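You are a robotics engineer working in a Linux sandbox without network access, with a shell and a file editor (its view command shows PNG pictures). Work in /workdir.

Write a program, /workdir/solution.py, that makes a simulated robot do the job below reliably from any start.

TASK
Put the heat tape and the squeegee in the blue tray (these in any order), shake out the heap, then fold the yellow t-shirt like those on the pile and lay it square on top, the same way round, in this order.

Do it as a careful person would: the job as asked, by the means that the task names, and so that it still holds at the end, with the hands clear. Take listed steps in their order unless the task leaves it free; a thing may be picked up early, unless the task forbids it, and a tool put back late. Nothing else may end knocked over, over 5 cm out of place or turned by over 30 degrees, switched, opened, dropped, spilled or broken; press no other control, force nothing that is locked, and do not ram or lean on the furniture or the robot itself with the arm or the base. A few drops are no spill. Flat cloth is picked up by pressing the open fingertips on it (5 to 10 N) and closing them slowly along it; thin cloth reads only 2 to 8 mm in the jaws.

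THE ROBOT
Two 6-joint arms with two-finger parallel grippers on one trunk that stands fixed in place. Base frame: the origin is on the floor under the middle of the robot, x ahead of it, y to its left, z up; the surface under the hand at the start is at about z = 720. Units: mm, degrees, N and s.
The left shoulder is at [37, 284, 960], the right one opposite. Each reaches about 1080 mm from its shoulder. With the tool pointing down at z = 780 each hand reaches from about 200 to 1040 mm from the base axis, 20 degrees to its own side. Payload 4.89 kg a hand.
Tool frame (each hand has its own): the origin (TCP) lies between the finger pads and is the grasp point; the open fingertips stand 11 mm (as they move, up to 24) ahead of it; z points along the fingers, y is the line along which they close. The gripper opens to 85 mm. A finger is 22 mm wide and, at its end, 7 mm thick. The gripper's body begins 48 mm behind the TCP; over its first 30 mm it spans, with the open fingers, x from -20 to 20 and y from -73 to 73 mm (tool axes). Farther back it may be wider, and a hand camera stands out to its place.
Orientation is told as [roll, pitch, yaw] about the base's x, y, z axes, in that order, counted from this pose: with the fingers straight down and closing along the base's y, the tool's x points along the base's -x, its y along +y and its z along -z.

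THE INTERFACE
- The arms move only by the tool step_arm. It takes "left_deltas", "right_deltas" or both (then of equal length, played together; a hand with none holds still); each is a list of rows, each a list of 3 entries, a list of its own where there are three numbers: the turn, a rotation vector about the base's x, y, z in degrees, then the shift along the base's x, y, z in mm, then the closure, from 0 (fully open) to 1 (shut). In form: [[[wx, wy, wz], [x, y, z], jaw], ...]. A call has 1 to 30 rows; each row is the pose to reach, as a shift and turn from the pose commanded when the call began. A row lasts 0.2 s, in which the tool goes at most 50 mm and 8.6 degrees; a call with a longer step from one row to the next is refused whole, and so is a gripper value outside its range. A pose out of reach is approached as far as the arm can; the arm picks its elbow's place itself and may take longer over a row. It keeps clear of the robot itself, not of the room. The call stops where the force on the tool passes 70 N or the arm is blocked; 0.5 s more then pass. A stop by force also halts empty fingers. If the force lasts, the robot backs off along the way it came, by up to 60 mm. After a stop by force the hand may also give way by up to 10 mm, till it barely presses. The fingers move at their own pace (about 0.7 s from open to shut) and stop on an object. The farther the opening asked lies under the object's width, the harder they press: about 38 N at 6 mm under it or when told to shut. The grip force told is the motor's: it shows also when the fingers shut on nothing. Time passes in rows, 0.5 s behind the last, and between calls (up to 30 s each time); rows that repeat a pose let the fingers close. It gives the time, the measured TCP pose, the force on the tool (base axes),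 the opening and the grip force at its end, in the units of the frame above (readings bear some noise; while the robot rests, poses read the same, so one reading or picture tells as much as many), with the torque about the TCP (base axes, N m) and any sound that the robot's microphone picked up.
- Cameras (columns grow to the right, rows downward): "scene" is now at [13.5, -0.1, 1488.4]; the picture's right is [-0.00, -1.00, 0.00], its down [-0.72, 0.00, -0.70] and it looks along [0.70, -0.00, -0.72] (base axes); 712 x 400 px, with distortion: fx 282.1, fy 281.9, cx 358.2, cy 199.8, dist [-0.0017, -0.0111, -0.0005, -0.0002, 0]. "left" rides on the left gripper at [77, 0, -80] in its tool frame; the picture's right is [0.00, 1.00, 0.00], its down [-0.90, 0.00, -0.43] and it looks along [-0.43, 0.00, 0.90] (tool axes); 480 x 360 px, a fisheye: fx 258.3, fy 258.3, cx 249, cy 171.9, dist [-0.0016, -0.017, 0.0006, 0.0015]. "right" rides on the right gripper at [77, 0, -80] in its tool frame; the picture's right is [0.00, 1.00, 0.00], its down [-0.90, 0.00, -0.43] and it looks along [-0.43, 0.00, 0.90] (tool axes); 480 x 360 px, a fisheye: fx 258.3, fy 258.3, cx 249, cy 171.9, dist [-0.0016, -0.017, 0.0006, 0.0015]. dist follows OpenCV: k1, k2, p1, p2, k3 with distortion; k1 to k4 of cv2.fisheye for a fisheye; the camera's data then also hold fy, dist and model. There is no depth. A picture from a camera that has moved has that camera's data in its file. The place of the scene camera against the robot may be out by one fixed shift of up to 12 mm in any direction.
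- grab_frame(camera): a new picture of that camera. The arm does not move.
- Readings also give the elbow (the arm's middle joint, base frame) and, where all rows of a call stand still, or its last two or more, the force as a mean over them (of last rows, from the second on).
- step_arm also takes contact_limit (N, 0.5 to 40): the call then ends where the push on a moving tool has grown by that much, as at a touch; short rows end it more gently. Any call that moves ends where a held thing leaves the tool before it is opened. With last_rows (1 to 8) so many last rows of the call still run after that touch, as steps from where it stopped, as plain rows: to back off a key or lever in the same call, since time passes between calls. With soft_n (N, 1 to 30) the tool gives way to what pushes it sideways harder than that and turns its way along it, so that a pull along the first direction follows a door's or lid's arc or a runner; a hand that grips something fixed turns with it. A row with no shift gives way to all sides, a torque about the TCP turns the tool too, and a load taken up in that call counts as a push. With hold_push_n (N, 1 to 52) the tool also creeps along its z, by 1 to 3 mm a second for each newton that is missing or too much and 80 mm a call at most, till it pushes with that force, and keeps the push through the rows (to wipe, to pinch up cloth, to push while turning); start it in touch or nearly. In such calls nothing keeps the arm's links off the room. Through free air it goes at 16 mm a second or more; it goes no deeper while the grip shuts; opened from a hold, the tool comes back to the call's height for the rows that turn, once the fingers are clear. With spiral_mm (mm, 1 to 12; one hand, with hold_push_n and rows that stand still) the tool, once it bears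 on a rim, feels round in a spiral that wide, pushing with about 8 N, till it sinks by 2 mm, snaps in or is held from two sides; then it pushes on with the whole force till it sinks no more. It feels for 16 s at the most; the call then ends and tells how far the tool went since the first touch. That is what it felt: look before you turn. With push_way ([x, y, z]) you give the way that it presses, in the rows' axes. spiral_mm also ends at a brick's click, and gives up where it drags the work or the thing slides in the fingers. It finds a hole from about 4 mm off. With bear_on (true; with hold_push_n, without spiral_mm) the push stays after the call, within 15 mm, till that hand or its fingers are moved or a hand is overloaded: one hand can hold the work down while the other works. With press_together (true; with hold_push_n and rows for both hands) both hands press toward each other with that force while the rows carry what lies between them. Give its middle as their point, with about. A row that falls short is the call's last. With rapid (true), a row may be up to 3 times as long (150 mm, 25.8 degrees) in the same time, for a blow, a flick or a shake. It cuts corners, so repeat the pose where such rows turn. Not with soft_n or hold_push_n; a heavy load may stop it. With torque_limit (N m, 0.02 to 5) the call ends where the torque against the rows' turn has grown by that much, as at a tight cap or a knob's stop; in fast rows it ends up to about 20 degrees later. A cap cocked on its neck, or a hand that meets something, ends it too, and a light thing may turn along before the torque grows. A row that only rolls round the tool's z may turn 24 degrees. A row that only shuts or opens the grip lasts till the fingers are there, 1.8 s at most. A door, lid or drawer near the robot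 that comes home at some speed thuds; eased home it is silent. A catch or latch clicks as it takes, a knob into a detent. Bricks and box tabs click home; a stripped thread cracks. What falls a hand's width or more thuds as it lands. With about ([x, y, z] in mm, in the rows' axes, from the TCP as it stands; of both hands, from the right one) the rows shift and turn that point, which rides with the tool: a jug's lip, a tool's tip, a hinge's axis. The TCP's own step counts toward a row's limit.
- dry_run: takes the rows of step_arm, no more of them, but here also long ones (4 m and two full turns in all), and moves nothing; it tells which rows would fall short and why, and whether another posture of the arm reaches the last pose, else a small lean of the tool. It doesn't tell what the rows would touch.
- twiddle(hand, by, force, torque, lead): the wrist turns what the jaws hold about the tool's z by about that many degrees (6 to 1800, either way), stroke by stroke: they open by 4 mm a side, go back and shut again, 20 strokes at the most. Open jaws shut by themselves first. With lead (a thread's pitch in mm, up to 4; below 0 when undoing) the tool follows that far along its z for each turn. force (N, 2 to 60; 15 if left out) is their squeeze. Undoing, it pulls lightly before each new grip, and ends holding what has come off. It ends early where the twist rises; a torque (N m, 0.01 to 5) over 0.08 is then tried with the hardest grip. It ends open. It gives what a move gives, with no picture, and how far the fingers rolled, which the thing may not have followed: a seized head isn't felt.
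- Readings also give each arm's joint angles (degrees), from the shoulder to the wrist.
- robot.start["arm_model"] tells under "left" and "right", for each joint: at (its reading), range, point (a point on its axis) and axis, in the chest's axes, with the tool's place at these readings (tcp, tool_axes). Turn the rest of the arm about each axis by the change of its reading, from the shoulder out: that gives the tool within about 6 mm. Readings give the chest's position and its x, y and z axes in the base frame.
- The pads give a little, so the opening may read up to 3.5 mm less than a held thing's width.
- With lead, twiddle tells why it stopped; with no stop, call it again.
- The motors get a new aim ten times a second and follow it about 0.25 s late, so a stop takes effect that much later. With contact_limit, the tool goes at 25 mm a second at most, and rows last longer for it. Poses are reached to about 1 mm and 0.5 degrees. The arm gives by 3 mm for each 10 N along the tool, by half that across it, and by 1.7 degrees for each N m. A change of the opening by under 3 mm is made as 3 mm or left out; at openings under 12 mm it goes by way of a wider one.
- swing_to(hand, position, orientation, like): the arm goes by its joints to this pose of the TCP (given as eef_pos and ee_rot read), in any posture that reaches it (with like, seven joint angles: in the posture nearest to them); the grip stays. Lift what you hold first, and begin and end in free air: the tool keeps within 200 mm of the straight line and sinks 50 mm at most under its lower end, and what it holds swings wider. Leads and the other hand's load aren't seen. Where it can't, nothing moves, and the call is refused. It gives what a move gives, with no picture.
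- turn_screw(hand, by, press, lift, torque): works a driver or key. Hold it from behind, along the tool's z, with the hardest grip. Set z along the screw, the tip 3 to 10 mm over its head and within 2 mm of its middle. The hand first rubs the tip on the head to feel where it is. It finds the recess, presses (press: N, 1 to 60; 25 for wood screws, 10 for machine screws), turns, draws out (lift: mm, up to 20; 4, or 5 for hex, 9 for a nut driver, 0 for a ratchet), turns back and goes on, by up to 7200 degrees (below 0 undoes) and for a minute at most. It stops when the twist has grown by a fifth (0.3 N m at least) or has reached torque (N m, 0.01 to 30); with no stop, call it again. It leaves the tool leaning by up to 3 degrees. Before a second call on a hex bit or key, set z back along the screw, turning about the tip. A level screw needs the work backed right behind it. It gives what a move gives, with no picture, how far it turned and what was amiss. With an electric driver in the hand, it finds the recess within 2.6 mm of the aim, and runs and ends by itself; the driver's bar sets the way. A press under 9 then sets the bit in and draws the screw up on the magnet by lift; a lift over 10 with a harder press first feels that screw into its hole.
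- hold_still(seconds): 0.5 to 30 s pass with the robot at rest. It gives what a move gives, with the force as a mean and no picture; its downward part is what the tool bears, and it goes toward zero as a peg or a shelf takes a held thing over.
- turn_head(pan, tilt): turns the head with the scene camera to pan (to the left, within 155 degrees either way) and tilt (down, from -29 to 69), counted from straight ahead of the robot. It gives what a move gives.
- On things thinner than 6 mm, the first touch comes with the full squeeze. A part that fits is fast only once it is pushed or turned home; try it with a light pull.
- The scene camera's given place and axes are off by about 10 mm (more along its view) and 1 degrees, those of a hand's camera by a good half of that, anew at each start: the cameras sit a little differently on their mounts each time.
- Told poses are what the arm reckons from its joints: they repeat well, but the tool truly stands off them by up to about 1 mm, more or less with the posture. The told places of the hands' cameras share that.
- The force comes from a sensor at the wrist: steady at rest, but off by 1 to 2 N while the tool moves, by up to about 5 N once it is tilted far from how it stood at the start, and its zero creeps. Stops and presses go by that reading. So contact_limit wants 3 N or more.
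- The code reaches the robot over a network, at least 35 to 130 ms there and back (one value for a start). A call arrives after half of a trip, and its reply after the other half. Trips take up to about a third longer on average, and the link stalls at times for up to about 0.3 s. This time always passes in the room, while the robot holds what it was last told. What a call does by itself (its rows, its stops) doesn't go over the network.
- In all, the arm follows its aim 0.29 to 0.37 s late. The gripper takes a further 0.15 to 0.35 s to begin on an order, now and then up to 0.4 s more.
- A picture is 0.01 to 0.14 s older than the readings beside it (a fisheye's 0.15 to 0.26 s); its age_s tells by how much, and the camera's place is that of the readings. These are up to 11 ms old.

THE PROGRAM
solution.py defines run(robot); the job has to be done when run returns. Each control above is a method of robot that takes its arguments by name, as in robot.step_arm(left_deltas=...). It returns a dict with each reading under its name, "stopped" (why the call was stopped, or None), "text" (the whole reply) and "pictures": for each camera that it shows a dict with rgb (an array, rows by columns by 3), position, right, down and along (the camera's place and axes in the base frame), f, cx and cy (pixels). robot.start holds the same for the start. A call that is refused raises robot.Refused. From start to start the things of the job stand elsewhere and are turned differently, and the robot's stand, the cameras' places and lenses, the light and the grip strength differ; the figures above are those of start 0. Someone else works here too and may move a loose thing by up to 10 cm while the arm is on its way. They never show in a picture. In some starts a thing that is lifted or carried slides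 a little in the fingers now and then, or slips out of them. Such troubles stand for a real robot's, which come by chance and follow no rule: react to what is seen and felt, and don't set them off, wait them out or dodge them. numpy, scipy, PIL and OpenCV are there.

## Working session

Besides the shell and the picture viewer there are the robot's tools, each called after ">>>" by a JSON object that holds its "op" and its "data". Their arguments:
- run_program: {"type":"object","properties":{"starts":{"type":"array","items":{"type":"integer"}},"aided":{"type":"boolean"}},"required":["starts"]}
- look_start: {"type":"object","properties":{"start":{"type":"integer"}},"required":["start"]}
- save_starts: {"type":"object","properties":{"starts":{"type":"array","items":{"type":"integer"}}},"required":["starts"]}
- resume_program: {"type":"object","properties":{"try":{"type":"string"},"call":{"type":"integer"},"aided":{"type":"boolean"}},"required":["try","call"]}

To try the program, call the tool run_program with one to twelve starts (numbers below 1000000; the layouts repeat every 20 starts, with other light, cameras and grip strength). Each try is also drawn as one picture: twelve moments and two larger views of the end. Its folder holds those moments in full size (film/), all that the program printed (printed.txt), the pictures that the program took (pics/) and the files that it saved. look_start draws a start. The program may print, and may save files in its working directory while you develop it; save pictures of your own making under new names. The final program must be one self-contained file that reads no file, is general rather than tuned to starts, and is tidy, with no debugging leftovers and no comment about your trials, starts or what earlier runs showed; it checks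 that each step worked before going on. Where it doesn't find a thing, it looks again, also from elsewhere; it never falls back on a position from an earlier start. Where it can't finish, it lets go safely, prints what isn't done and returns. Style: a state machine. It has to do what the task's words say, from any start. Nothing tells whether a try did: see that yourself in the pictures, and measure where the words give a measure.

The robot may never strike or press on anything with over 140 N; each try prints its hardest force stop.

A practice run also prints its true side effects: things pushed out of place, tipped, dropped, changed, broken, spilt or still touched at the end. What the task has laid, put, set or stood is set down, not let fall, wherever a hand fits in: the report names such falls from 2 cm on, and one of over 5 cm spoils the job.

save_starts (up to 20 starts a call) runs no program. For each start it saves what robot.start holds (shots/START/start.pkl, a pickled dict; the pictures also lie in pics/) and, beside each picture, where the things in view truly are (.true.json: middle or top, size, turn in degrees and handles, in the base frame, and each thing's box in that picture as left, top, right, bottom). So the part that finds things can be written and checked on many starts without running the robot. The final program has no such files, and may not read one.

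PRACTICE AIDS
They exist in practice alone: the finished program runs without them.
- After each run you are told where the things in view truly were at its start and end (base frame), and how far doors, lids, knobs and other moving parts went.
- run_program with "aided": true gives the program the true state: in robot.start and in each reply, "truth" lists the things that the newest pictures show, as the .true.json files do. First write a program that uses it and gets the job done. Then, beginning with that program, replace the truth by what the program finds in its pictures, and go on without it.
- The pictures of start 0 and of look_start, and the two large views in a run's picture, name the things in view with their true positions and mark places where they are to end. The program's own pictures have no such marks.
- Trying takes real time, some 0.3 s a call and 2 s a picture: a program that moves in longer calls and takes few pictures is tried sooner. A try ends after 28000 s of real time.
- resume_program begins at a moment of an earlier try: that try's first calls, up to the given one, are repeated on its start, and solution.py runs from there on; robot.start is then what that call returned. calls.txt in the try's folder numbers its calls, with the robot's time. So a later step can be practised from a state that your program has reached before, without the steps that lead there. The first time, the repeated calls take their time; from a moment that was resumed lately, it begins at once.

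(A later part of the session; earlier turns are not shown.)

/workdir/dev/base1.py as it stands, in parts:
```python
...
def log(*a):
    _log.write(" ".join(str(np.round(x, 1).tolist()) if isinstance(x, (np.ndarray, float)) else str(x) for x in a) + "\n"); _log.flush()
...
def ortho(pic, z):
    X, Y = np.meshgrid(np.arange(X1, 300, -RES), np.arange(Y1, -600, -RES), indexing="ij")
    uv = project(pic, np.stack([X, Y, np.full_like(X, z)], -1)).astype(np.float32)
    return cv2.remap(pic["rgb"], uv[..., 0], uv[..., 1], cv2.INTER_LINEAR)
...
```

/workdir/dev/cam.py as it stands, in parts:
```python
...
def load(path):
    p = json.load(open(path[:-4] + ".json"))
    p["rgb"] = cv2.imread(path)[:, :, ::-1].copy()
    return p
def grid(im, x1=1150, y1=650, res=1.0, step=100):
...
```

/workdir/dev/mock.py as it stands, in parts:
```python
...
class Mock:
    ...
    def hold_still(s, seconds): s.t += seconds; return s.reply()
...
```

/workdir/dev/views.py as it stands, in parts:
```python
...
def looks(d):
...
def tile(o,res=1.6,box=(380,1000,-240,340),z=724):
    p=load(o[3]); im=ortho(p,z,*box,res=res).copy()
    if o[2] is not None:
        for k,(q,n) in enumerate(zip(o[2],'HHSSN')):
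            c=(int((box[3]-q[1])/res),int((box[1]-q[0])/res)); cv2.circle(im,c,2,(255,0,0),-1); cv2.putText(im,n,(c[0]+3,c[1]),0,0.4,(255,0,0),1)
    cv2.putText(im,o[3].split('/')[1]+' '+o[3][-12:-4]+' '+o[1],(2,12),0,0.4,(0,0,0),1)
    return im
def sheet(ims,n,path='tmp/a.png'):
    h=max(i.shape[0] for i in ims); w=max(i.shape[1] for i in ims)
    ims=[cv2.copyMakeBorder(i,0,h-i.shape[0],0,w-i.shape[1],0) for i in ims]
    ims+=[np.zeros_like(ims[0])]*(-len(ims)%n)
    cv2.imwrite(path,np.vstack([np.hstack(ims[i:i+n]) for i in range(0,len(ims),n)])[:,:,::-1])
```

View /workdir/tmp/a.png

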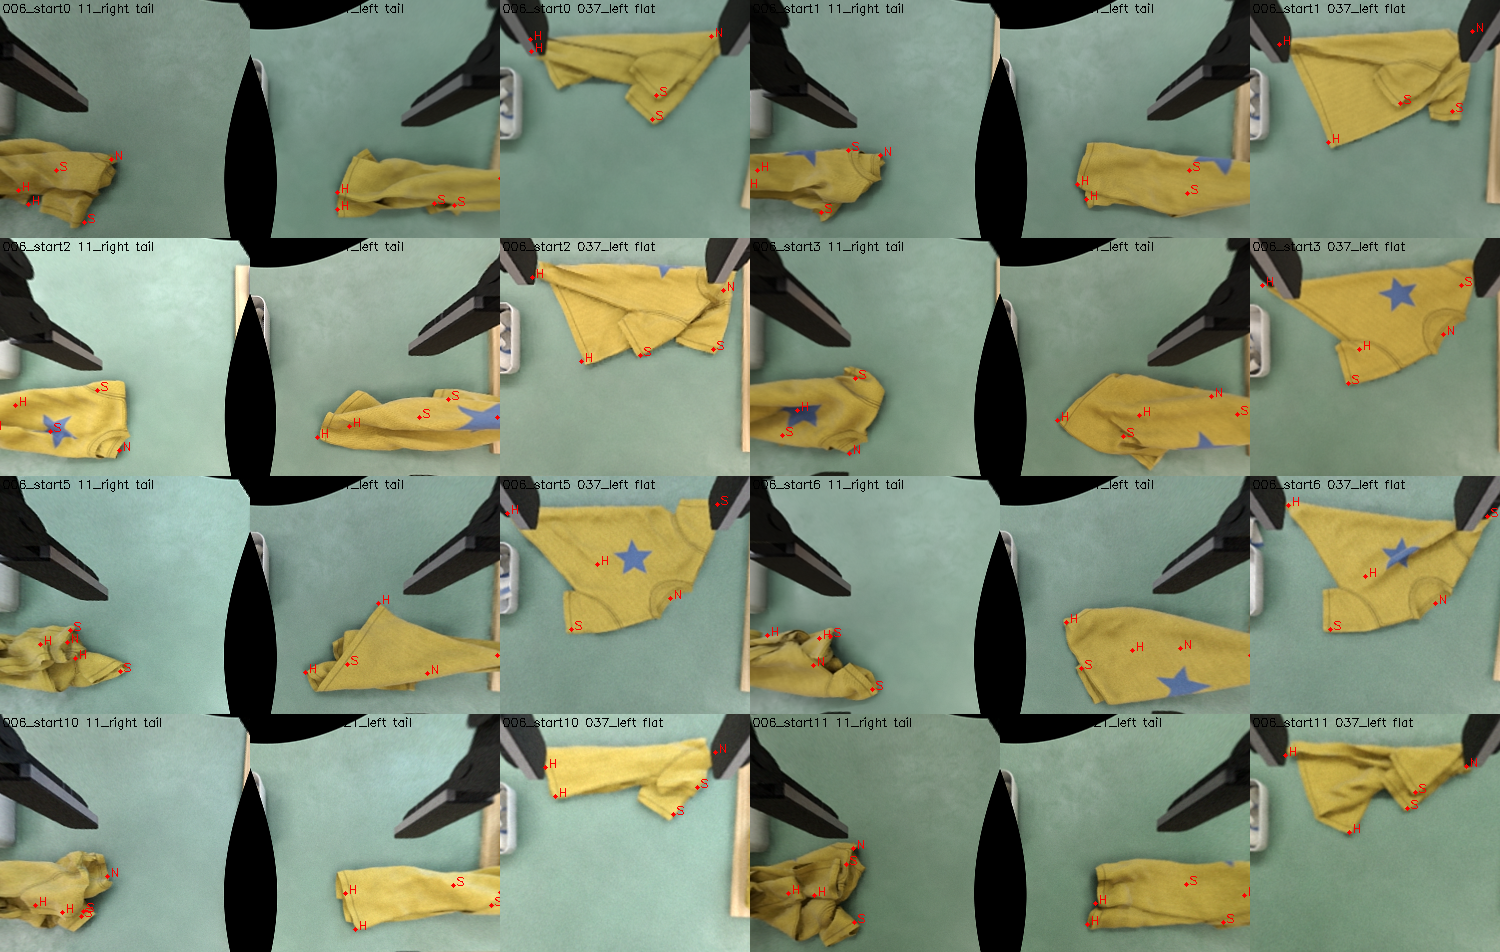

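View /workdir/tmp/b.png

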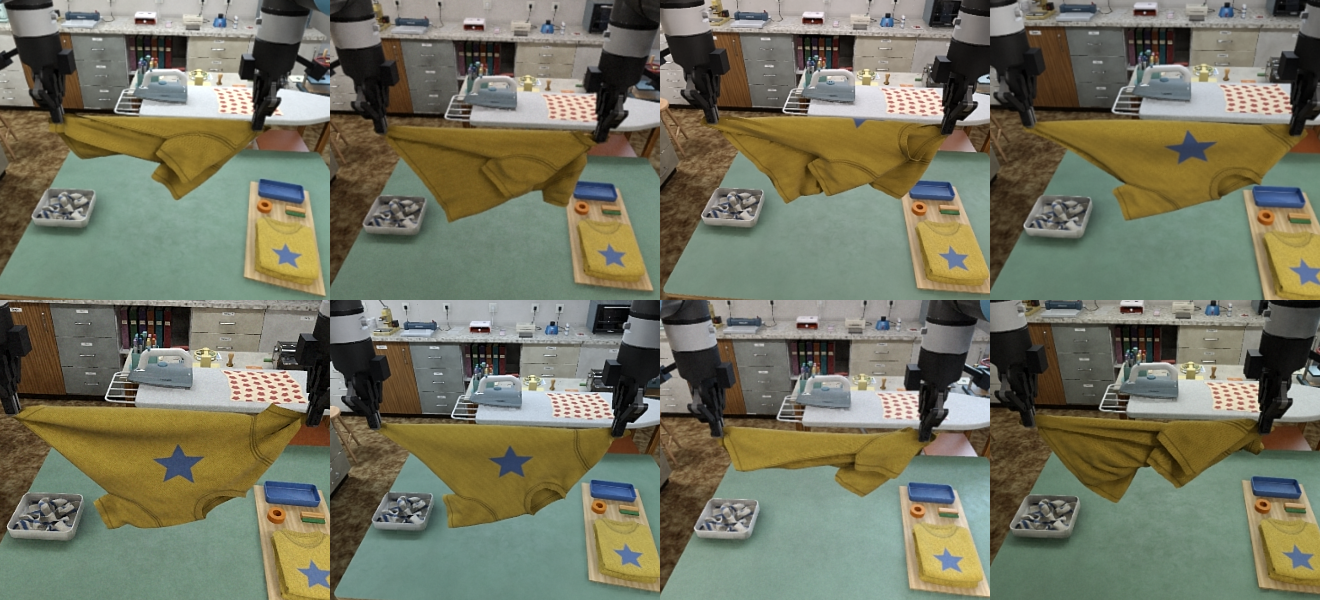

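```bash
cd /workdir; sed 's/, /,/g' runs/006_start5/log.txt | cut -c1-150 | tail -22; python3 -c "
import sys; sys.path.insert(0,'dev')
from views import *
ims=[]
for s in [5,1]:
    L=looks(f'runs/006_start{s}')
    ims+=[grid(tile(L[-1],0.75,(540,920,-220,350),722),920,350,0.75,50)]
sheet(ims,2)"
```

```text
#15 look left tail
   truth [[645,41,722],[478,217,727],[498,115,728],[520,-243,828]] [476,-77,722] open 0.34 top 846.0
tail [472.2,194.9] -106.9
#16 t=42.5 dt=2.2 rows=7 real=30 ('l',[472.9,195.3,743.7],[-1.2,-0.5,7.7],45.6) 
#17 t=51.4 dt=8.9 rows=11 real=136 ('l',[472.1,195.3,799.3],[0.2,0.5,-1.4],3.1) 
dist 440.3
#18 t=54.3 dt=2.9 rows=11 real=31 ('l',[520.0,245.0,1219.7],[-0.1,-0.3,-0.4],3.1) ('r',[520.7,-144.7,1219.6],[-0.3,-0.3,-0.7],4.1) 
#19 t=57.7 dt=3.4 rows=13 real=23 ('l',[519.7,310.2,1219.4],[0.1,-2.2,-0.1],3.1) ('r',[520.7,-209.2,1219.3],[0.0,2.7,0.3],4.1) 
span 516.3
#20 t=58.8 dt=1.1 rows=2 real=9 ('l',[520.0,308.0,1219.4],[-0.5,-1.6,-0.6],3.1) ('r',[520.6,-208.0,1219.5],[0.0,2.0,0.2],4.1) 
#21 look scene hang2
   truth [[562,90,1055],[519,321,1207],[521,155,917],[519,-211,1198]] [523,-76,998] open 0.18 top 1229.0
#22 t=60.7 dt=1.9 rows=5 real=19 ('l',[519.8,308.4,1220.4],[0.1,-1.3,-0.9],3.1) ('r',[520.4,-207.2,1220.5],[0.1,1.9,0.0],4.1) 
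#23 look scene hang2
   truth [[548,90,1049],[519,322,1207],[521,157,914],[519,-210,1199]] [521,-76,997] open 0.17 top 1228.0
#24 t=65.5 dt=4.8 rows=20 real=42 ('l',[849.7,307.8,749.7],[-1.0,-1.5,0.3],3.1) ('r',[850.4,-207.4,749.4],[-0.6,1.3,-0.6],4.1) 
#25 t=68.1 dt=2.6 rows=6 real=18 ('l',[849.6,308.5,849.7],[-0.6,0.3,0.3],44.9) ('r',[850.6,-208.3,849.9],[0.1,-0.4,0.0],45.1) 
#26 t=71.2 dt=3.1 rows=11 real=7 ('l',[659.6,49.7,1149.8],[0.2,0.2,0.1],84.7) ('r',[450.7,-449.4,1049.6],[0.0,0.6,-0.2],45.1) 
#27 look scene flat
   truth [[738,115,722],[860,332,730],[581,179,727],[882,-173,725]] [655,-60,722] open 0.71 top 744.0
#28 look left flat
   truth [[738,115,722],[860,332,730],[581,179,727],[882,-173,725]] [655,-60,722] open 0.71 top 744.0
```

View /workdir/tmp/a.png

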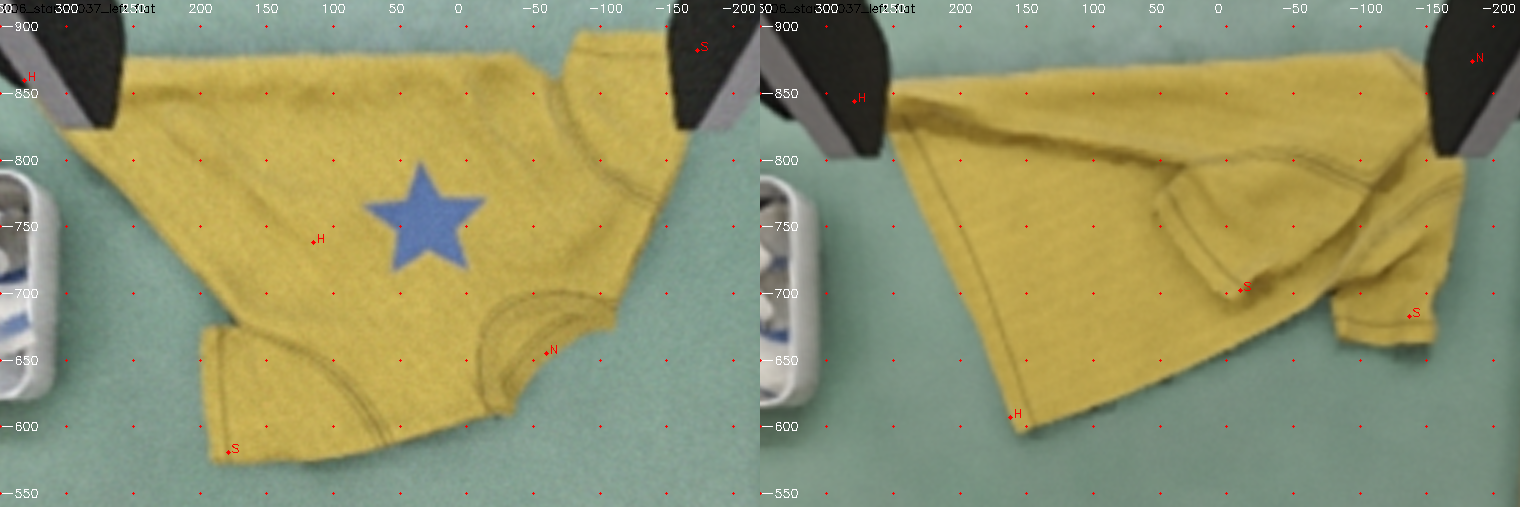

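```bash
cd /workdir; cat > solution.py <<'EOF'
import time
def run(robot):
    t=time.time()
    print(list(robot.start["pictures"]), "arm_model" in robot.start, "left_eef_pos" in robot.start)
    robot.hold_still(seconds=10)
    print("wall", t, time.time())
EOF
```

```text
(no output)
```

>>> {"op": "resume_program", "data": {"try": "runs/006_start5", "call": 1}}

```text
start 5: the program ran to its end; ended at 12 s after 1 calls; force stops 0; side effects: none; picture: runs/007_start5/film.png
truly, at the start (base frame, mm): heat tape middle [747.0, -296.0, 739.0], turned -93.0 degrees; tee tray top [843.0, -361.0, 733.0], turned -93.0 degrees; squeegee middle [740.0, -405.0, 740.0], turned -93.0 degrees; yellow t-shirt middle [642.0, 32.0, 748.0], its own corners (two of the hem, then the upper outer ends) [[660.0, -31.0, 722.0], [718.0, 39.0, 722.0], [726.0, 79.0, 721.0], [595.0, -49.0, 721.0]], the middle of its top edge [607.0, 128.0, 722.0], 20% lying open; napkin middle [702.0, 403.0, 738.0], its own corners [[626.0, 484.0, 725.0], [630.0, 325.0, 724.0], [775.0, 313.0, 734.0], [775.0, 483.0, 725.0]], 36% lying open; folded yellow t-shirt middle [566.0, -348.0, 760.0], turned -92.0 degrees; white bin middle [702.0, 405.0, 740.0], turned -90.0 degrees; folded yellow t-shirt middle [564.0, -347.0, 739.0], turned -95.0 degrees; shirt board middle [663.0, -351.0, 724.0], turned -93.0 degrees; blue tray middle [843.0, -361.0, 744.0], turned -93.0 degrees
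truly, at the end (base frame, mm): heat tape middle [747.0, -296.0, 739.0], turned -93.0 degrees; tee tray top [843.0, -361.0, 733.0], turned -93.0 degrees; squeegee middle [740.0, -405.0, 740.0], turned -93.0 degrees; yellow t-shirt middle [642.0, 32.0, 748.0], its own corners (two of the hem, then the upper outer ends) [[660.0, -31.0, 722.0], [718.0, 39.0, 722.0], [726.0, 79.0, 721.0], [595.0, -49.0, 721.0]], the middle of its top edge [607.0, 128.0, 722.0], 20% lying open; napkin middle [702.0, 403.0, 738.0], its own corners [[626.0, 484.0, 725.0], [630.0, 325.0, 724.0], [775.0, 313.0, 734.0], [775.0, 483.0, 725.0]], 36% lying open; folded yellow t-shirt middle [566.0, -348.0, 760.0], turned -92.0 degrees; white bin middle [702.0, 405.0, 740.0], turned -90.0 degrees; folded yellow t-shirt middle [564.0, -347.0, 739.0], turned -95.0 degrees; shirt board middle [663.0, -351.0, 724.0], turned -93.0 degrees; blue tray middle [843.0, -361.0, 744.0], turned -93.0 degrees
[] True True
wall 1798273548.6701422 1798273557.5526567
```

>>> {"op": "resume_program", "data": {"try": "runs/006_start3", "call": 1}}

```text
start 3: the program ran to its end; ended at 12 s after 1 calls; force stops 0; side effects: none; picture: runs/008_start3/film.png
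truly, at the start (base frame, mm): heat tape middle [745.0, -290.0, 739.0], turned -90.0 degrees; tee tray top [845.0, -349.0, 733.0], turned -90.0 degrees; squeegee middle [745.0, -400.0, 740.0], turned -90.0 degrees; yellow t-shirt middle [648.0, 50.0, 748.0], its own corners (two of the hem, then the upper outer ends) [[690.0, 100.0, 722.0], [599.0, 110.0, 722.0], [562.0, 94.0, 721.0], [741.0, 57.0, 721.0]], the middle of its top edge [587.0, -31.0, 722.0], 21% lying open; folded yellow t-shirt middle [568.0, -353.0, 760.0], turned -89.0 degrees; folded yellow t-shirt middle [566.0, -350.0, 739.0], turned -91.0 degrees; shirt board middle [665.0, -350.0, 724.0], turned -90.0 degrees; napkin middle [701.0, 403.0, 738.0], its own corners [[625.0, 484.0, 725.0], [630.0, 325.0, 724.0], [775.0, 314.0, 734.0], [774.0, 483.0, 725.0]], 36% lying open; white bin middle [702.0, 405.0, 740.0], turned -90.0 degrees; blue tray middle [845.0, -349.0, 744.0], turned -90.0 degrees
truly, at the end (base frame, mm): heat tape middle [745.0, -290.0, 739.0], turned -90.0 degrees; tee tray top [845.0, -349.0, 733.0], turned -90.0 degrees; squeegee middle [745.0, -400.0, 740.0], turned -90.0 degrees; yellow t-shirt middle [648.0, 50.0, 748.0], its own corners (two of the hem, then the upper outer ends) [[690.0, 100.0, 722.0], [599.0, 110.0, 722.0], [562.0, 94.0, 721.0], [741.0, 57.0, 721.0]], the middle of its top edge [587.0, -31.0, 722.0], 21% lying open; folded yellow t-shirt middle [568.0, -353.0, 760.0], turned -89.0 degrees; folded yellow t-shirt middle [566.0, -350.0, 739.0], turned -91.0 degrees; shirt board middle [665.0, -350.0, 724.0], turned -90.0 degrees; napkin middle [701.0, 403.0, 738.0], its own corners [[625.0, 484.0, 725.0], [630.0, 325.0, 724.0], [775.0, 314.0, 734.0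], [774.0, 483.0, 725.0]], 36% lying open; white bin middle [702.0, 405.0, 740.0], turned -90.0 degrees; blue tray middle [845.0, -349.0, 744.0], turned -90.0 degrees
[] True True
wall 1798273617.3950355 1798273625.7323096
```

```bash
cd /workdir
cat > dev/fit0.py <<'EOF'
import numpy as np, cv2
from scipy.optimize import minimize
from scipy.spatial import cKDTree
HALF = np.array([(0, 10), (50, 0), (135, 45), (240, 126), (176, 205), (150, 192), (147, 442)], float)
HALF[:, 1] -= 200
OUTLINE = np.vstack([HALF, HALF[:0:-1] * [-1, 1]])
def turn2(a):
    c, s = np.cos(np.radians(a)), np.sin(np.radians(a)); return np.array([[c, -s], [s, c]])
def clip(poly, n, d):
    s = poly @ n - d; out = []
    for i in range(len(poly)):
        j = (i + 1) % len(poly)
        if s[i] <= 0: out.append(poly[i])
        if (s[i] <= 0) != (s[j] <= 0): out.append(poly[i] + (poly[j] - poly[i]) * s[i] / (s[i] - s[j]))
    return np.array(out).reshape(-1, 2)
def place(q, pts):
    n = turn2(q[3])[:, 0]; pts = np.asarray(pts, float)
    pts = pts - 2 * np.maximum(pts @ n - q[4], 0)[..., None] * n
    return pts @ turn2(q[2]).T + q[:2]
def raster(q, origin, cell, size):
    n = turn2(q[3])[:, 0]; im = np.zeros((size, size), np.uint8)
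    for part in (clip(OUTLINE, n, q[4]), clip(OUTLINE, -n, -q[4])):
        if len(part) > 2: cv2.fillPoly(im, [np.int32((place(q, part) - origin) / cell * 16)], 1, shift=4)
    return im
def profile(pts):
    c = pts.mean(0); d = pts - c; r = np.zeros(72)
    np.maximum.at(r, (np.arctan2(d[:, 1], d[:, 0]) / (2*np.pi) * 72).astype(int) % 72 if False else np.floor(np.arctan2(d[:, 1], d[:, 0]) / (2*np.pi) * 72).astype(int) % 72, np.hypot(*d.T))
    return c, r
LIB = []
for a in range(0, 360, 6):
    far = (OUTLINE @ turn2(a)[:, 0]).max()
    for d in np.arange(0, far + 12, 12):
        q = np.array([0, 0, 0, a, d], float)
        pts = np.argwhere(raster(q, -400, 5, 160))[:, ::-1] * 5.0 - 400
        LIB.append((a, d, *profile(pts)))
PROF = np.array([l[3] for l in LIB])
def fit(pts, unknown=None):
    c, r = profile(pts)
    err = np.stack([np.abs(PROF - np.roll(r, -k)).mean(1) for k in range(72)], 1)
    origin, cell, size = c - 400, 4.0, 200
    seen = np.zeros((size, size), np.uint8); ij = np.clip(np.round((pts - origin) / cell).astype(int), 0, size-1); seen[ij[:, 1], ij[:, 0]] = 1
    wgt = np.maximum(cv2.distanceTransform(seen, cv2.DIST_L2, 3), cv2.distanceTransform(1 - seen, cv2.DIST_L2, 3))
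    wgt = np.minimum(wgt, 5)
    if unknown is not None:
        ij = np.clip(np.round((unknown - origin) / cell).astype(int), 0, size-1); wgt[ij[:, 1], ij[:, 0]] = 0
    cost = lambda q: float(wgt[raster(q, origin, cell, size) != seen].sum()) / seen.sum()
    seeds = []
    for k in np.argsort(err, axis=None)[:600]:
        i, rot = divmod(k, 72); a, d, c0, _ = LIB[i]
        q = np.array([*(c - turn2(rot*5) @ c0), rot*5, a, d])
        key = place(q, OUTLINE)
        if all(np.linalg.norm(key - o, axis=1).mean() > 40 for _, o in seeds): seeds.append((q, key))
        if len(seeds) == 14: break
    res = []
    for q, _ in seeds:
        for s in (1, 0.4):
            m = minimize(cost, q, method="Nelder-Mead", options=dict(initial_simplex=np.vstack([q, q + s*np.diag([12, 12, 5, 5, 14])]), xatol=0.7, fatol=0.002, maxfev=200)); q = m.x
        res.append((m.fun, q))
    return sorted(res, key=lambda t: t[0])
EOF
cat > tmp/t.py <<'EOF'
import sys,time; sys.path.insert(0,'dev')
from views import *
t=time.time()
from fit0 import *
print(len(LIB),time.time()-t)
ims=[]
for s in [0,1,2,3,5,6,10,11]:
    o=looks(f'runs/006_start{s}')[-1]
    box=(500,980,-235,350); res=1.6
    im=ortho(load(o[3]),723,*box,res=res); hsv=cv2.cvtColor(im,cv2.COLOR_RGB2HSV)
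    m=((hsv[...,0]>17)&(hsv[...,0]<35)&(hsv[...,1]>115)&(hsv[...,2]>50)).astype(np.uint8)
    m=cv2.morphologyEx(m,cv2.MORPH_CLOSE,np.ones((3,3)))
    n,lab,st,_=cv2.connectedComponentsWithStats(m); m=lab==1+np.argmax(st[1:,4])
    W=lambda m:np.array([box[1],box[3]])-np.argwhere(m)*res
    unk=cv2.dilate((((hsv[...,2]<70)|(hsv[...,1]<35))&~m).astype(np.uint8),np.ones((5,5)))
    t=time.time(); R=fit(W(m),W(unk)); print(s,round(time.time()-t,1),[(round(c,2),q[2:].round().tolist()) for c,q in R[:5]])
    im=tile(o,res,box,723); q=R[0][1]
    dense=np.vstack([np.linspace(a,b,30) for a,b in zip(OUTLINE,np.roll(OUTLINE,-1,0))])
    P=(np.array([box[1],box[3]])-place(q,dense))[:,::-1]/res
    cv2.polylines(im,[np.int32(P)],True,(0,0,255),1); ims.append(im)
sheet(ims,4)
EOF
python3 tmp/t.py
```

```text
1288 1.8811695575714111
0 0.7 [(np.float64(0.69), [356.0, -0.0, -0.0]), (np.float64(0.69), [355.0, 0.0, -0.0]), (np.float64(0.72), [356.0, -1.0, -1.0]), (np.float64(0.72), [-2.0, 1.0, 2.0]), (np.float64(0.74), [357.0, 0.0, -1.0])]
1 0.6 [(np.float64(0.11), [27.0, 336.0, 27.0]), (np.float64(0.13), [27.0, 335.0, 39.0]), (np.float64(0.13), [28.0, 336.0, 36.0]), (np.float64(0.16), [330.0, 31.0, -11.0]), (np.float64(0.21), [174.0, 193.0, 30.0])]
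2 0.7 [(np.float64(0.02), [23.0, 337.0, 23.0]), (np.float64(0.02), [22.0, 337.0, 24.0]), (np.float64(0.02), [330.0, 27.0, -22.0]), (np.float64(0.02), [334.0, 24.0, -12.0]), (np.float64(0.02), [329.0, 27.0, -21.0])]
3 0.7 [(np.float64(0.11), [321.0, 43.0, 49.0]), (np.float64(0.11), [321.0, 43.0, 46.0]), (np.float64(0.11), [321.0, 42.0, 47.0]), (np.float64(0.11), [322.0, 42.0, 46.0]), (np.float64(0.12), [321.0, 44.0, 49.0])]
5 0.8 [(np.float64(0.08), [313.0, 49.0, 89.0]), (np.float64(0.08), [311.0, 50.0, 93.0]), (np.float64(0.08), [313.0, 50.0, 87.0]), (np.float64(0.08), [313.0, 50.0, 88.0]), (np.float64(0.09), [311.0, 52.0, 92.0])]
6 0.6 [(np.float64(0.08), [307.0, 45.0, 72.0]), (np.float64(0.08), [308.0, 44.0, 70.0]), (np.float64(0.08), [308.0, 46.0, 71.0]), (np.float64(0.08), [308.0, 44.0, 66.0]), (np.float64(0.1), [306.0, 48.0, 76.0])]
10 0.7 [(np.float64(0.46), [-1.0, -0.0, 1.0]), (np.float64(0.47), [359.0, 1.0, -2.0]), (np.float64(0.49), [361.0, -1.0, 4.0]), (np.float64(0.49), [1.0, 359.0, 1.0]), (np.float64(0.49), [159.0, 181.0, 2.0])]
11 0.7 [(np.float64(0.63), [180.0, 180.0, 1.0]), (np.float64(0.64), [179.0, 180.0, -0.0]), (np.float64(0.65), [182.0, 180.0, 0.0]), (np.float64(0.67), [181.0, 180.0, 2.0]), (np.float64(0.68), [183.0, 180.0, 1.0])]
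```

View /workdir/tmp/a.png

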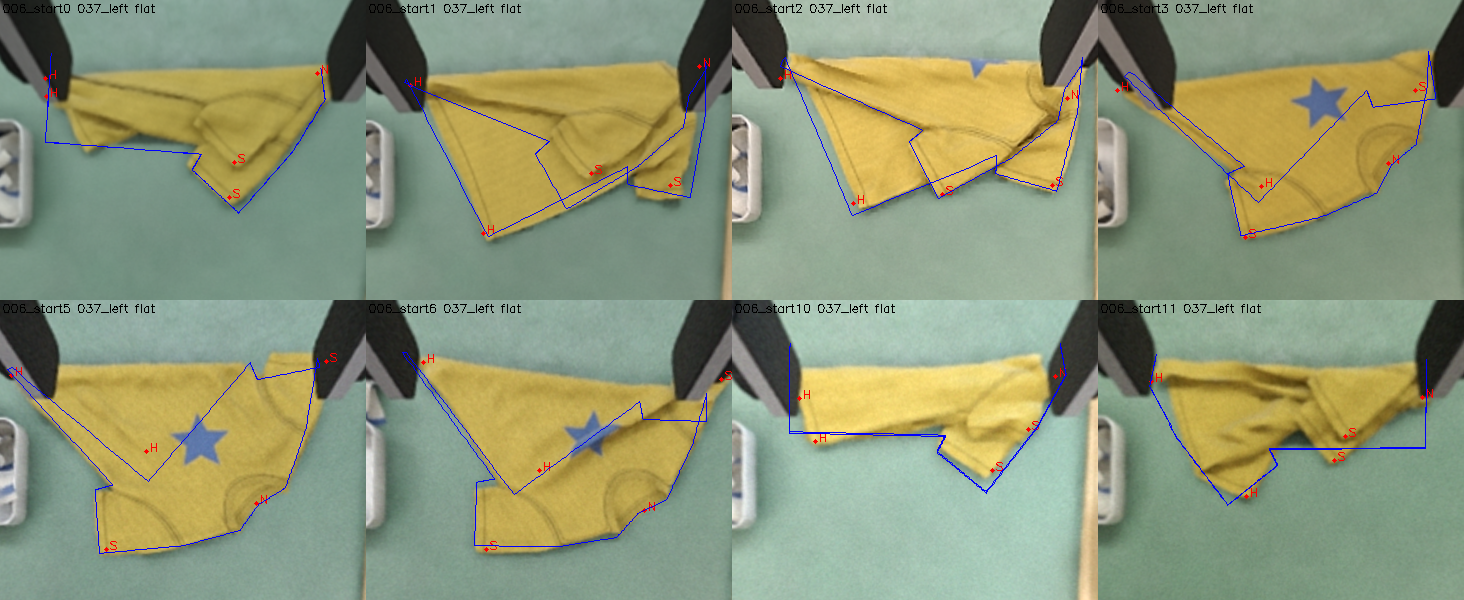

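```bash
cd /workdir; cat > dev/caps.py <<'EOF'
import numpy as np
from scipy.spatial.transform import Rotation as Rot
def capsules(h, p, r, width=45):
    sg = 1 if h == "left" else -1
    z = r.apply([0, 0, -1.0]); x = r.apply([-1.0, 0, 0]); y = r.apply([0, 1.0, 0])
    B = np.array([60, 420*sg, 960.]); W = p - 241.7*z; w = W - B
    a = np.arctan2(w[1], w[0]) + sg*np.arcsin(133.3/np.hypot(w[0], w[1]))
    u = np.array([np.cos(a), np.sin(a), 0]); n = np.array([-np.sin(a), np.cos(a), 0]); up = np.array([0, 0, 1.])
    a5 = np.cross(z, n); a5 /= np.linalg.norm(a5)
    W2 = W - 99.7*a5; inn = -sg*n
    q = W2 - B; D = np.hypot(q@u, q[2]); margin = 817 - D; D = min(D, 816.9)
    el = np.arctan2(q[2], q@u) + np.arccos((425**2 + D*D - 392.2**2)/(2*425*D))
    E = B + 425*(np.cos(el)*u + np.sin(el)*up); W1 = W2 - 133.3*inn
    C = {"upper": (B+138*inn, E+138*inn, 48), "elbow": (E-5*inn, E+150*inn, 60), "fore": (E+7*inn, W1+7*inn, 40),
         "w1": (W1-15*inn, W2, 42), "w2": (W2-20*a5, W, 42), "tool": (W-20*z, p-95*z, 42),
         "jaws": (p-60*z-y*(8+width/2), p-60*z+y*(8+width/2), 23), "tips": (p-50*z, p+12*z, 12+width/4), "cam": (p-100*z+60*x, p-95*z+80*x, 24)}
    return C, margin, -sg*np.degrees(a)
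T = np.linspace(0, 1, 14)[:, None]
def gap(L, R):
    best = (1e9,)
    for a, (p0, p1, r) in L.items():
        P = p0 + T*(p1-p0)
        for b, (q0, q1, s) in R.items():
            d = q1-q0; t = np.clip((P-q0)@d/(d@d), 0, 1)[:, None]
            g = np.linalg.norm(P-q0-t*d, axis=1).min() - r - s
            if g < best[0]: best = (round(g), a, b)
    return best
def ori(yaw, lean=(0, 0)):
    """lean: the way the fingers point, as a horizontal vector whose length is the tilt in degrees."""
    return Rot.from_rotvec([lean[1], -lean[0], 0], degrees=True) * Rot.from_euler("z", yaw, degrees=True)
def check(l, r):
    L, ml, jl = capsules("left", np.array(l[0], float), ori(*l[1:])); R, mr, jr = capsules("right", np.array(r[0], float), ori(*r[1:]))
    return gap(L, R), "reach", round(ml), round(mr), "j1", round(jl), round(jr)
EOF
python3 - <<'EOF'
import sys; sys.path.insert(0,'dev')
from caps import *
C,m,j=capsules('left',np.array([560.7,200.4,996]),ori(0)); print(j,C['fore'][0].round(),C['fore'][1].round())
print('crash case', check(([480,259,780],0),([461,166,804],0)))
print('left flap, left=sleeve'); 
for l,r in [((545,255,745),(820,170,745)),((545,134,850),(820,134,770)),((545,13,750),(820,98,750))]: print(check((l,0),(r,0,(20,0))))
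print('left flap, left=hem')
for r,l in [((545,255,745),(820,170,745)),((545,255,820),(820,170,820)),((545,134,850),(820,134,770)),((545,13,750),(820,98,750))]: print(check((l,0),(r,0)), check((l,0),(r,0,(25,0))))
print('side by side')
for d in (120,140,160): print(d,check(((430,40+d/2,745),-90),((430,40-d/2,745),90)),check(((820,40+d/2,745),-90),((820,40-d/2,745),90)),check(((690,-350+d/2,800),-90,(0,-25)),((690,-350-d/2,800),90,(0,-10))))
print('Y lay')
for psi in (-70,-90,-110):
  for cx in (640,690):
    for y,z in [(250,1160),(150,1060),(40,950),(40,750),(-150,750)]:
        e=np.array([-np.sin(np.radians(psi)),np.cos(np.radians(psi)),0])*115; c=np.array([cx,y,z])
        print(psi,cx,y,z,check((c+e,-90+psi),(c-e,90+psi)),check((c+e,-90+psi,(0,0)),(c-e,90+psi,(15,20)))[:4])
EOF
```

```text
9.570137232379933 [ 123.  402. 1380.] [ 483.  342. 1238.]
crash case ((-2, 'jaws', 'jaws'), 'reach', 481, 213, 'j1', 4, 45)
left flap, left=sleeve
((91, 'tool', 'w2'), 'reach', 421, 24, 'j1', 4, 33)
((26, 'tool', 'w2'), 'reach', 351, 47, 'j1', 17, 31)
((13, 'tool', 'w2'), 'reach', 297, 70, 'j1', 28, 28)
left flap, left=hem
((34, 'fore', 'tool'), 'reach', 127, 96, 'j1', 9, 45) ((106, 'fore', 'tool'), 'reach', 127, 148, 'j1', 9, 51)
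((20, 'fore', 'tool'), 'reach', 120, 89, 'j1', 9, 45) ((77, 'elbow', 'tool'), 'reach', 120, 146, 'j1', 9, 51)
((75, 'w2', 'tool'), 'reach', 114, 179, 'j1', 11, 38) ((38, 'elbow', 'tool'), 'reach', 114, 246, 'j1', 11, 44)
((111, 'w2', 'tool'), 'reach', 101, 279, 'j1', 14, 30) ((159, 'elbow', 'tool'), 'reach', 101, 347, 'j1', 14, 35)
side by side
120 ((36, 'w2', 'w2'), 'reach', 445, 388, 'j1', 25, 33) ((36, 'w2', 'w2'), 'reach', 102, 68, 'j1', 14, 19) ((59, 'tool', 'tool'), 'reach', 47, 293, 'j1', 35, -7)
140 ((56, 'w2', 'w2'), 'reach', 452, 395, 'j1', 24, 32) ((56, 'w2', 'w2'), 'reach', 106, 72, 'j1', 13, 18) ((78, 'tool', 'tool'), 'reach', 54, 294, 'j1', 35, -8)
160 ((76, 'w2', 'w2'), 'reach', 458, 402, 'j1', 23, 31) ((76, 'w2', 'w2'), 'reach', 110, 77, 'j1', 12, 18) ((98, 'tool', 'tool'), 'reach', 61, 295, 'j1', 34, -9)
Y lay
-70 640 250 1160 ((40, 'w2', 'w2'), 'reach', 82, 9, 'j1', 0, 43) ((129, 'w2', 'tool'), 'reach', 82, 123)
-70 640 150 1060 ((52, 'w2', 'w2'), 'reach', 115, 128, 'j1', 8, 38) ((141, 'w2', 'tool'), 'reach', 115, 242)
-70 640 40 950 ((67, 'w2', 'w2'), 'reach', 121, 249, 'j1', 16, 30) ((155, 'w2', 'tool'), 'reach', 121, 360)
-70 640 40 750 ((67, 'w2', 'w2'), 'reach', 160, 298, 'j1', 16, 30) ((155, 'w2', 'tool'), 'reach', 160, 393)
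-70 640 -150 750 ((92, 'w2', 'tool'), 'reach', 57, 407, 'j1', 29, 11) ((178, 'w2', 'tool'), 'reach', 57, 496)
-70 690 250 1160 ((40, 'w2', 'w2'), 'reach', 41, -17, 'j1', 0, 41) ((129, 'w2', 'tool'), 'reach', 41, 97)
-70 690 150 1060 ((51, 'w2', 'w2'), 'reach', 72, 98, 'j1', 7, 35) ((140, 'w2', 'tool'), 'reach', 72, 211)
-70 690 40 950 ((65, 'w2', 'w2'), 'reach', 78, 213, 'j1', 15, 27) ((153, 'w2', 'tool'), 'reach', 78, 323)
-70 690 40 750 ((65, 'w2', 'w2'), 'reach', 114, 259, 'j1', 15, 27) ((153, 'w2', 'tool'), 'reach', 114, 352)
-70 690 -150 750 ((89, 'w2', 'tool'), 'reach', 17, 361, 'j1', 27, 10) ((175, 'w2', 'tool'), 'reach', 17, 447)
-90 640 250 1160 ((27, 'w2', 'tool'), 'reach', 69, -15, 'j1', 3, 46) ((99, 'elbow', 'w1'), 'reach', 69, 99)
-90 640 150 1060 ((31, 'w2', 'tool'), 'reach', 97, 106, 'j1', 11, 40) ((111, 'w2', 'tool'), 'reach', 97, 220)
-90 640 40 950 ((39, 'w2', 'w2'), 'reach', 98, 229, 'j1', 19, 33) ((122, 'w2', 'tool'), 'reach', 98, 340)
-90 640 40 750 ((39, 'w2', 'w2'), 'reach', 135, 275, 'j1', 19, 33) ((122, 'w2', 'tool'), 'reach', 135, 371)
-90 640 -150 750 ((57, 'w2', 'w2'), 'reach', 27, 395, 'j1', 31, 16) ((141, 'w2', 'tool'), 'reach', 27, 486)
-90 690 250 1160 ((27, 'w2', 'tool'), 'reach', 29, -40, 'j1', 3, 43) ((71, 'elbow', 'cam'), 'reach', 29, 74)
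-90 690 150 1060 ((30, 'w2', 'w2'), 'reach', 55, 77, 'j1', 10, 38) ((110, 'w2', 'tool'), 'reach', 55, 190)
-90 690 40 950 ((38, 'w2', 'tool'), 'reach', 55, 194, 'j1', 18, 31) ((121, 'w2', 'tool'), 'reach', 55, 304)
-90 690 40 750 ((38, 'w2', 'tool'), 'reach', 90, 238, 'j1', 18, 31) ((121, 'w2', 'tool'), 'reach', 90, 333)
-90 690 -150 750 ((55, 'w2', 'tool'), 'reach', -12, 350, 'j1', 29, 14) ((139, 'w2', 'tool'), 'reach', -12, 438)
-110 640 250 1160 ((-10, 'fore', 'tool'), 'reach', 66, -46, 'j1', 6, 47) ((62, 'fore', 'tool'), 'reach', 66, 68)
-110 640 150 1060 ((21, 'fore', 'tool'), 'reach', 89, 74, 'j1', 14, 42) ((79, 'w2', 'tool'), 'reach', 89, 188)
-110 640 40 950 ((26, 'w2', 'w2'), 'reach', 84, 198, 'j1', 22, 35) ((86, 'w2', 'tool'), 'reach', 84, 309)
-110 640 40 750 ((26, 'w2', 'w2'), 'reach', 121, 242, 'j1', 22, 35) ((86, 'w2', 'tool'), 'reach', 121, 337)
-110 640 -150 750 ((33, 'w2', 'tool'), 'reach', 7, 367, 'j1', 33, 20) ((101, 'w2', 'tool'), 'reach', 7, 460)
-110 690 250 1160 ((-11, 'fore', 'tool'), 'reach', 26, -71, 'j1', 6, 45) ((52, 'fore', 'tool'), 'reach', 26, 42)
-110 690 150 1060 ((17, 'fore', 'tool'), 'reach', 48, 46, 'j1', 13, 40) ((78, 'w2', 'tool'), 'reach', 48, 159)
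-110 690 40 950 ((26, 'w2', 'w2'), 'reach', 43, 164, 'j1', 21, 33) ((85, 'w2', 'tool'), 'reach', 43, 274)
-110 690 40 750 ((26, 'w2', 'w2'), 'reach', 78, 206, 'j1', 21, 33) ((85, 'w2', 'tool'), 'reach', 78, 300)
-110 690 -150 750 ((31, 'w2', 'w2'), 'reach', -32, 324, 'j1', 32, 18) ((99, 'w2', 'tool'), 'reach', -32, 414)
```

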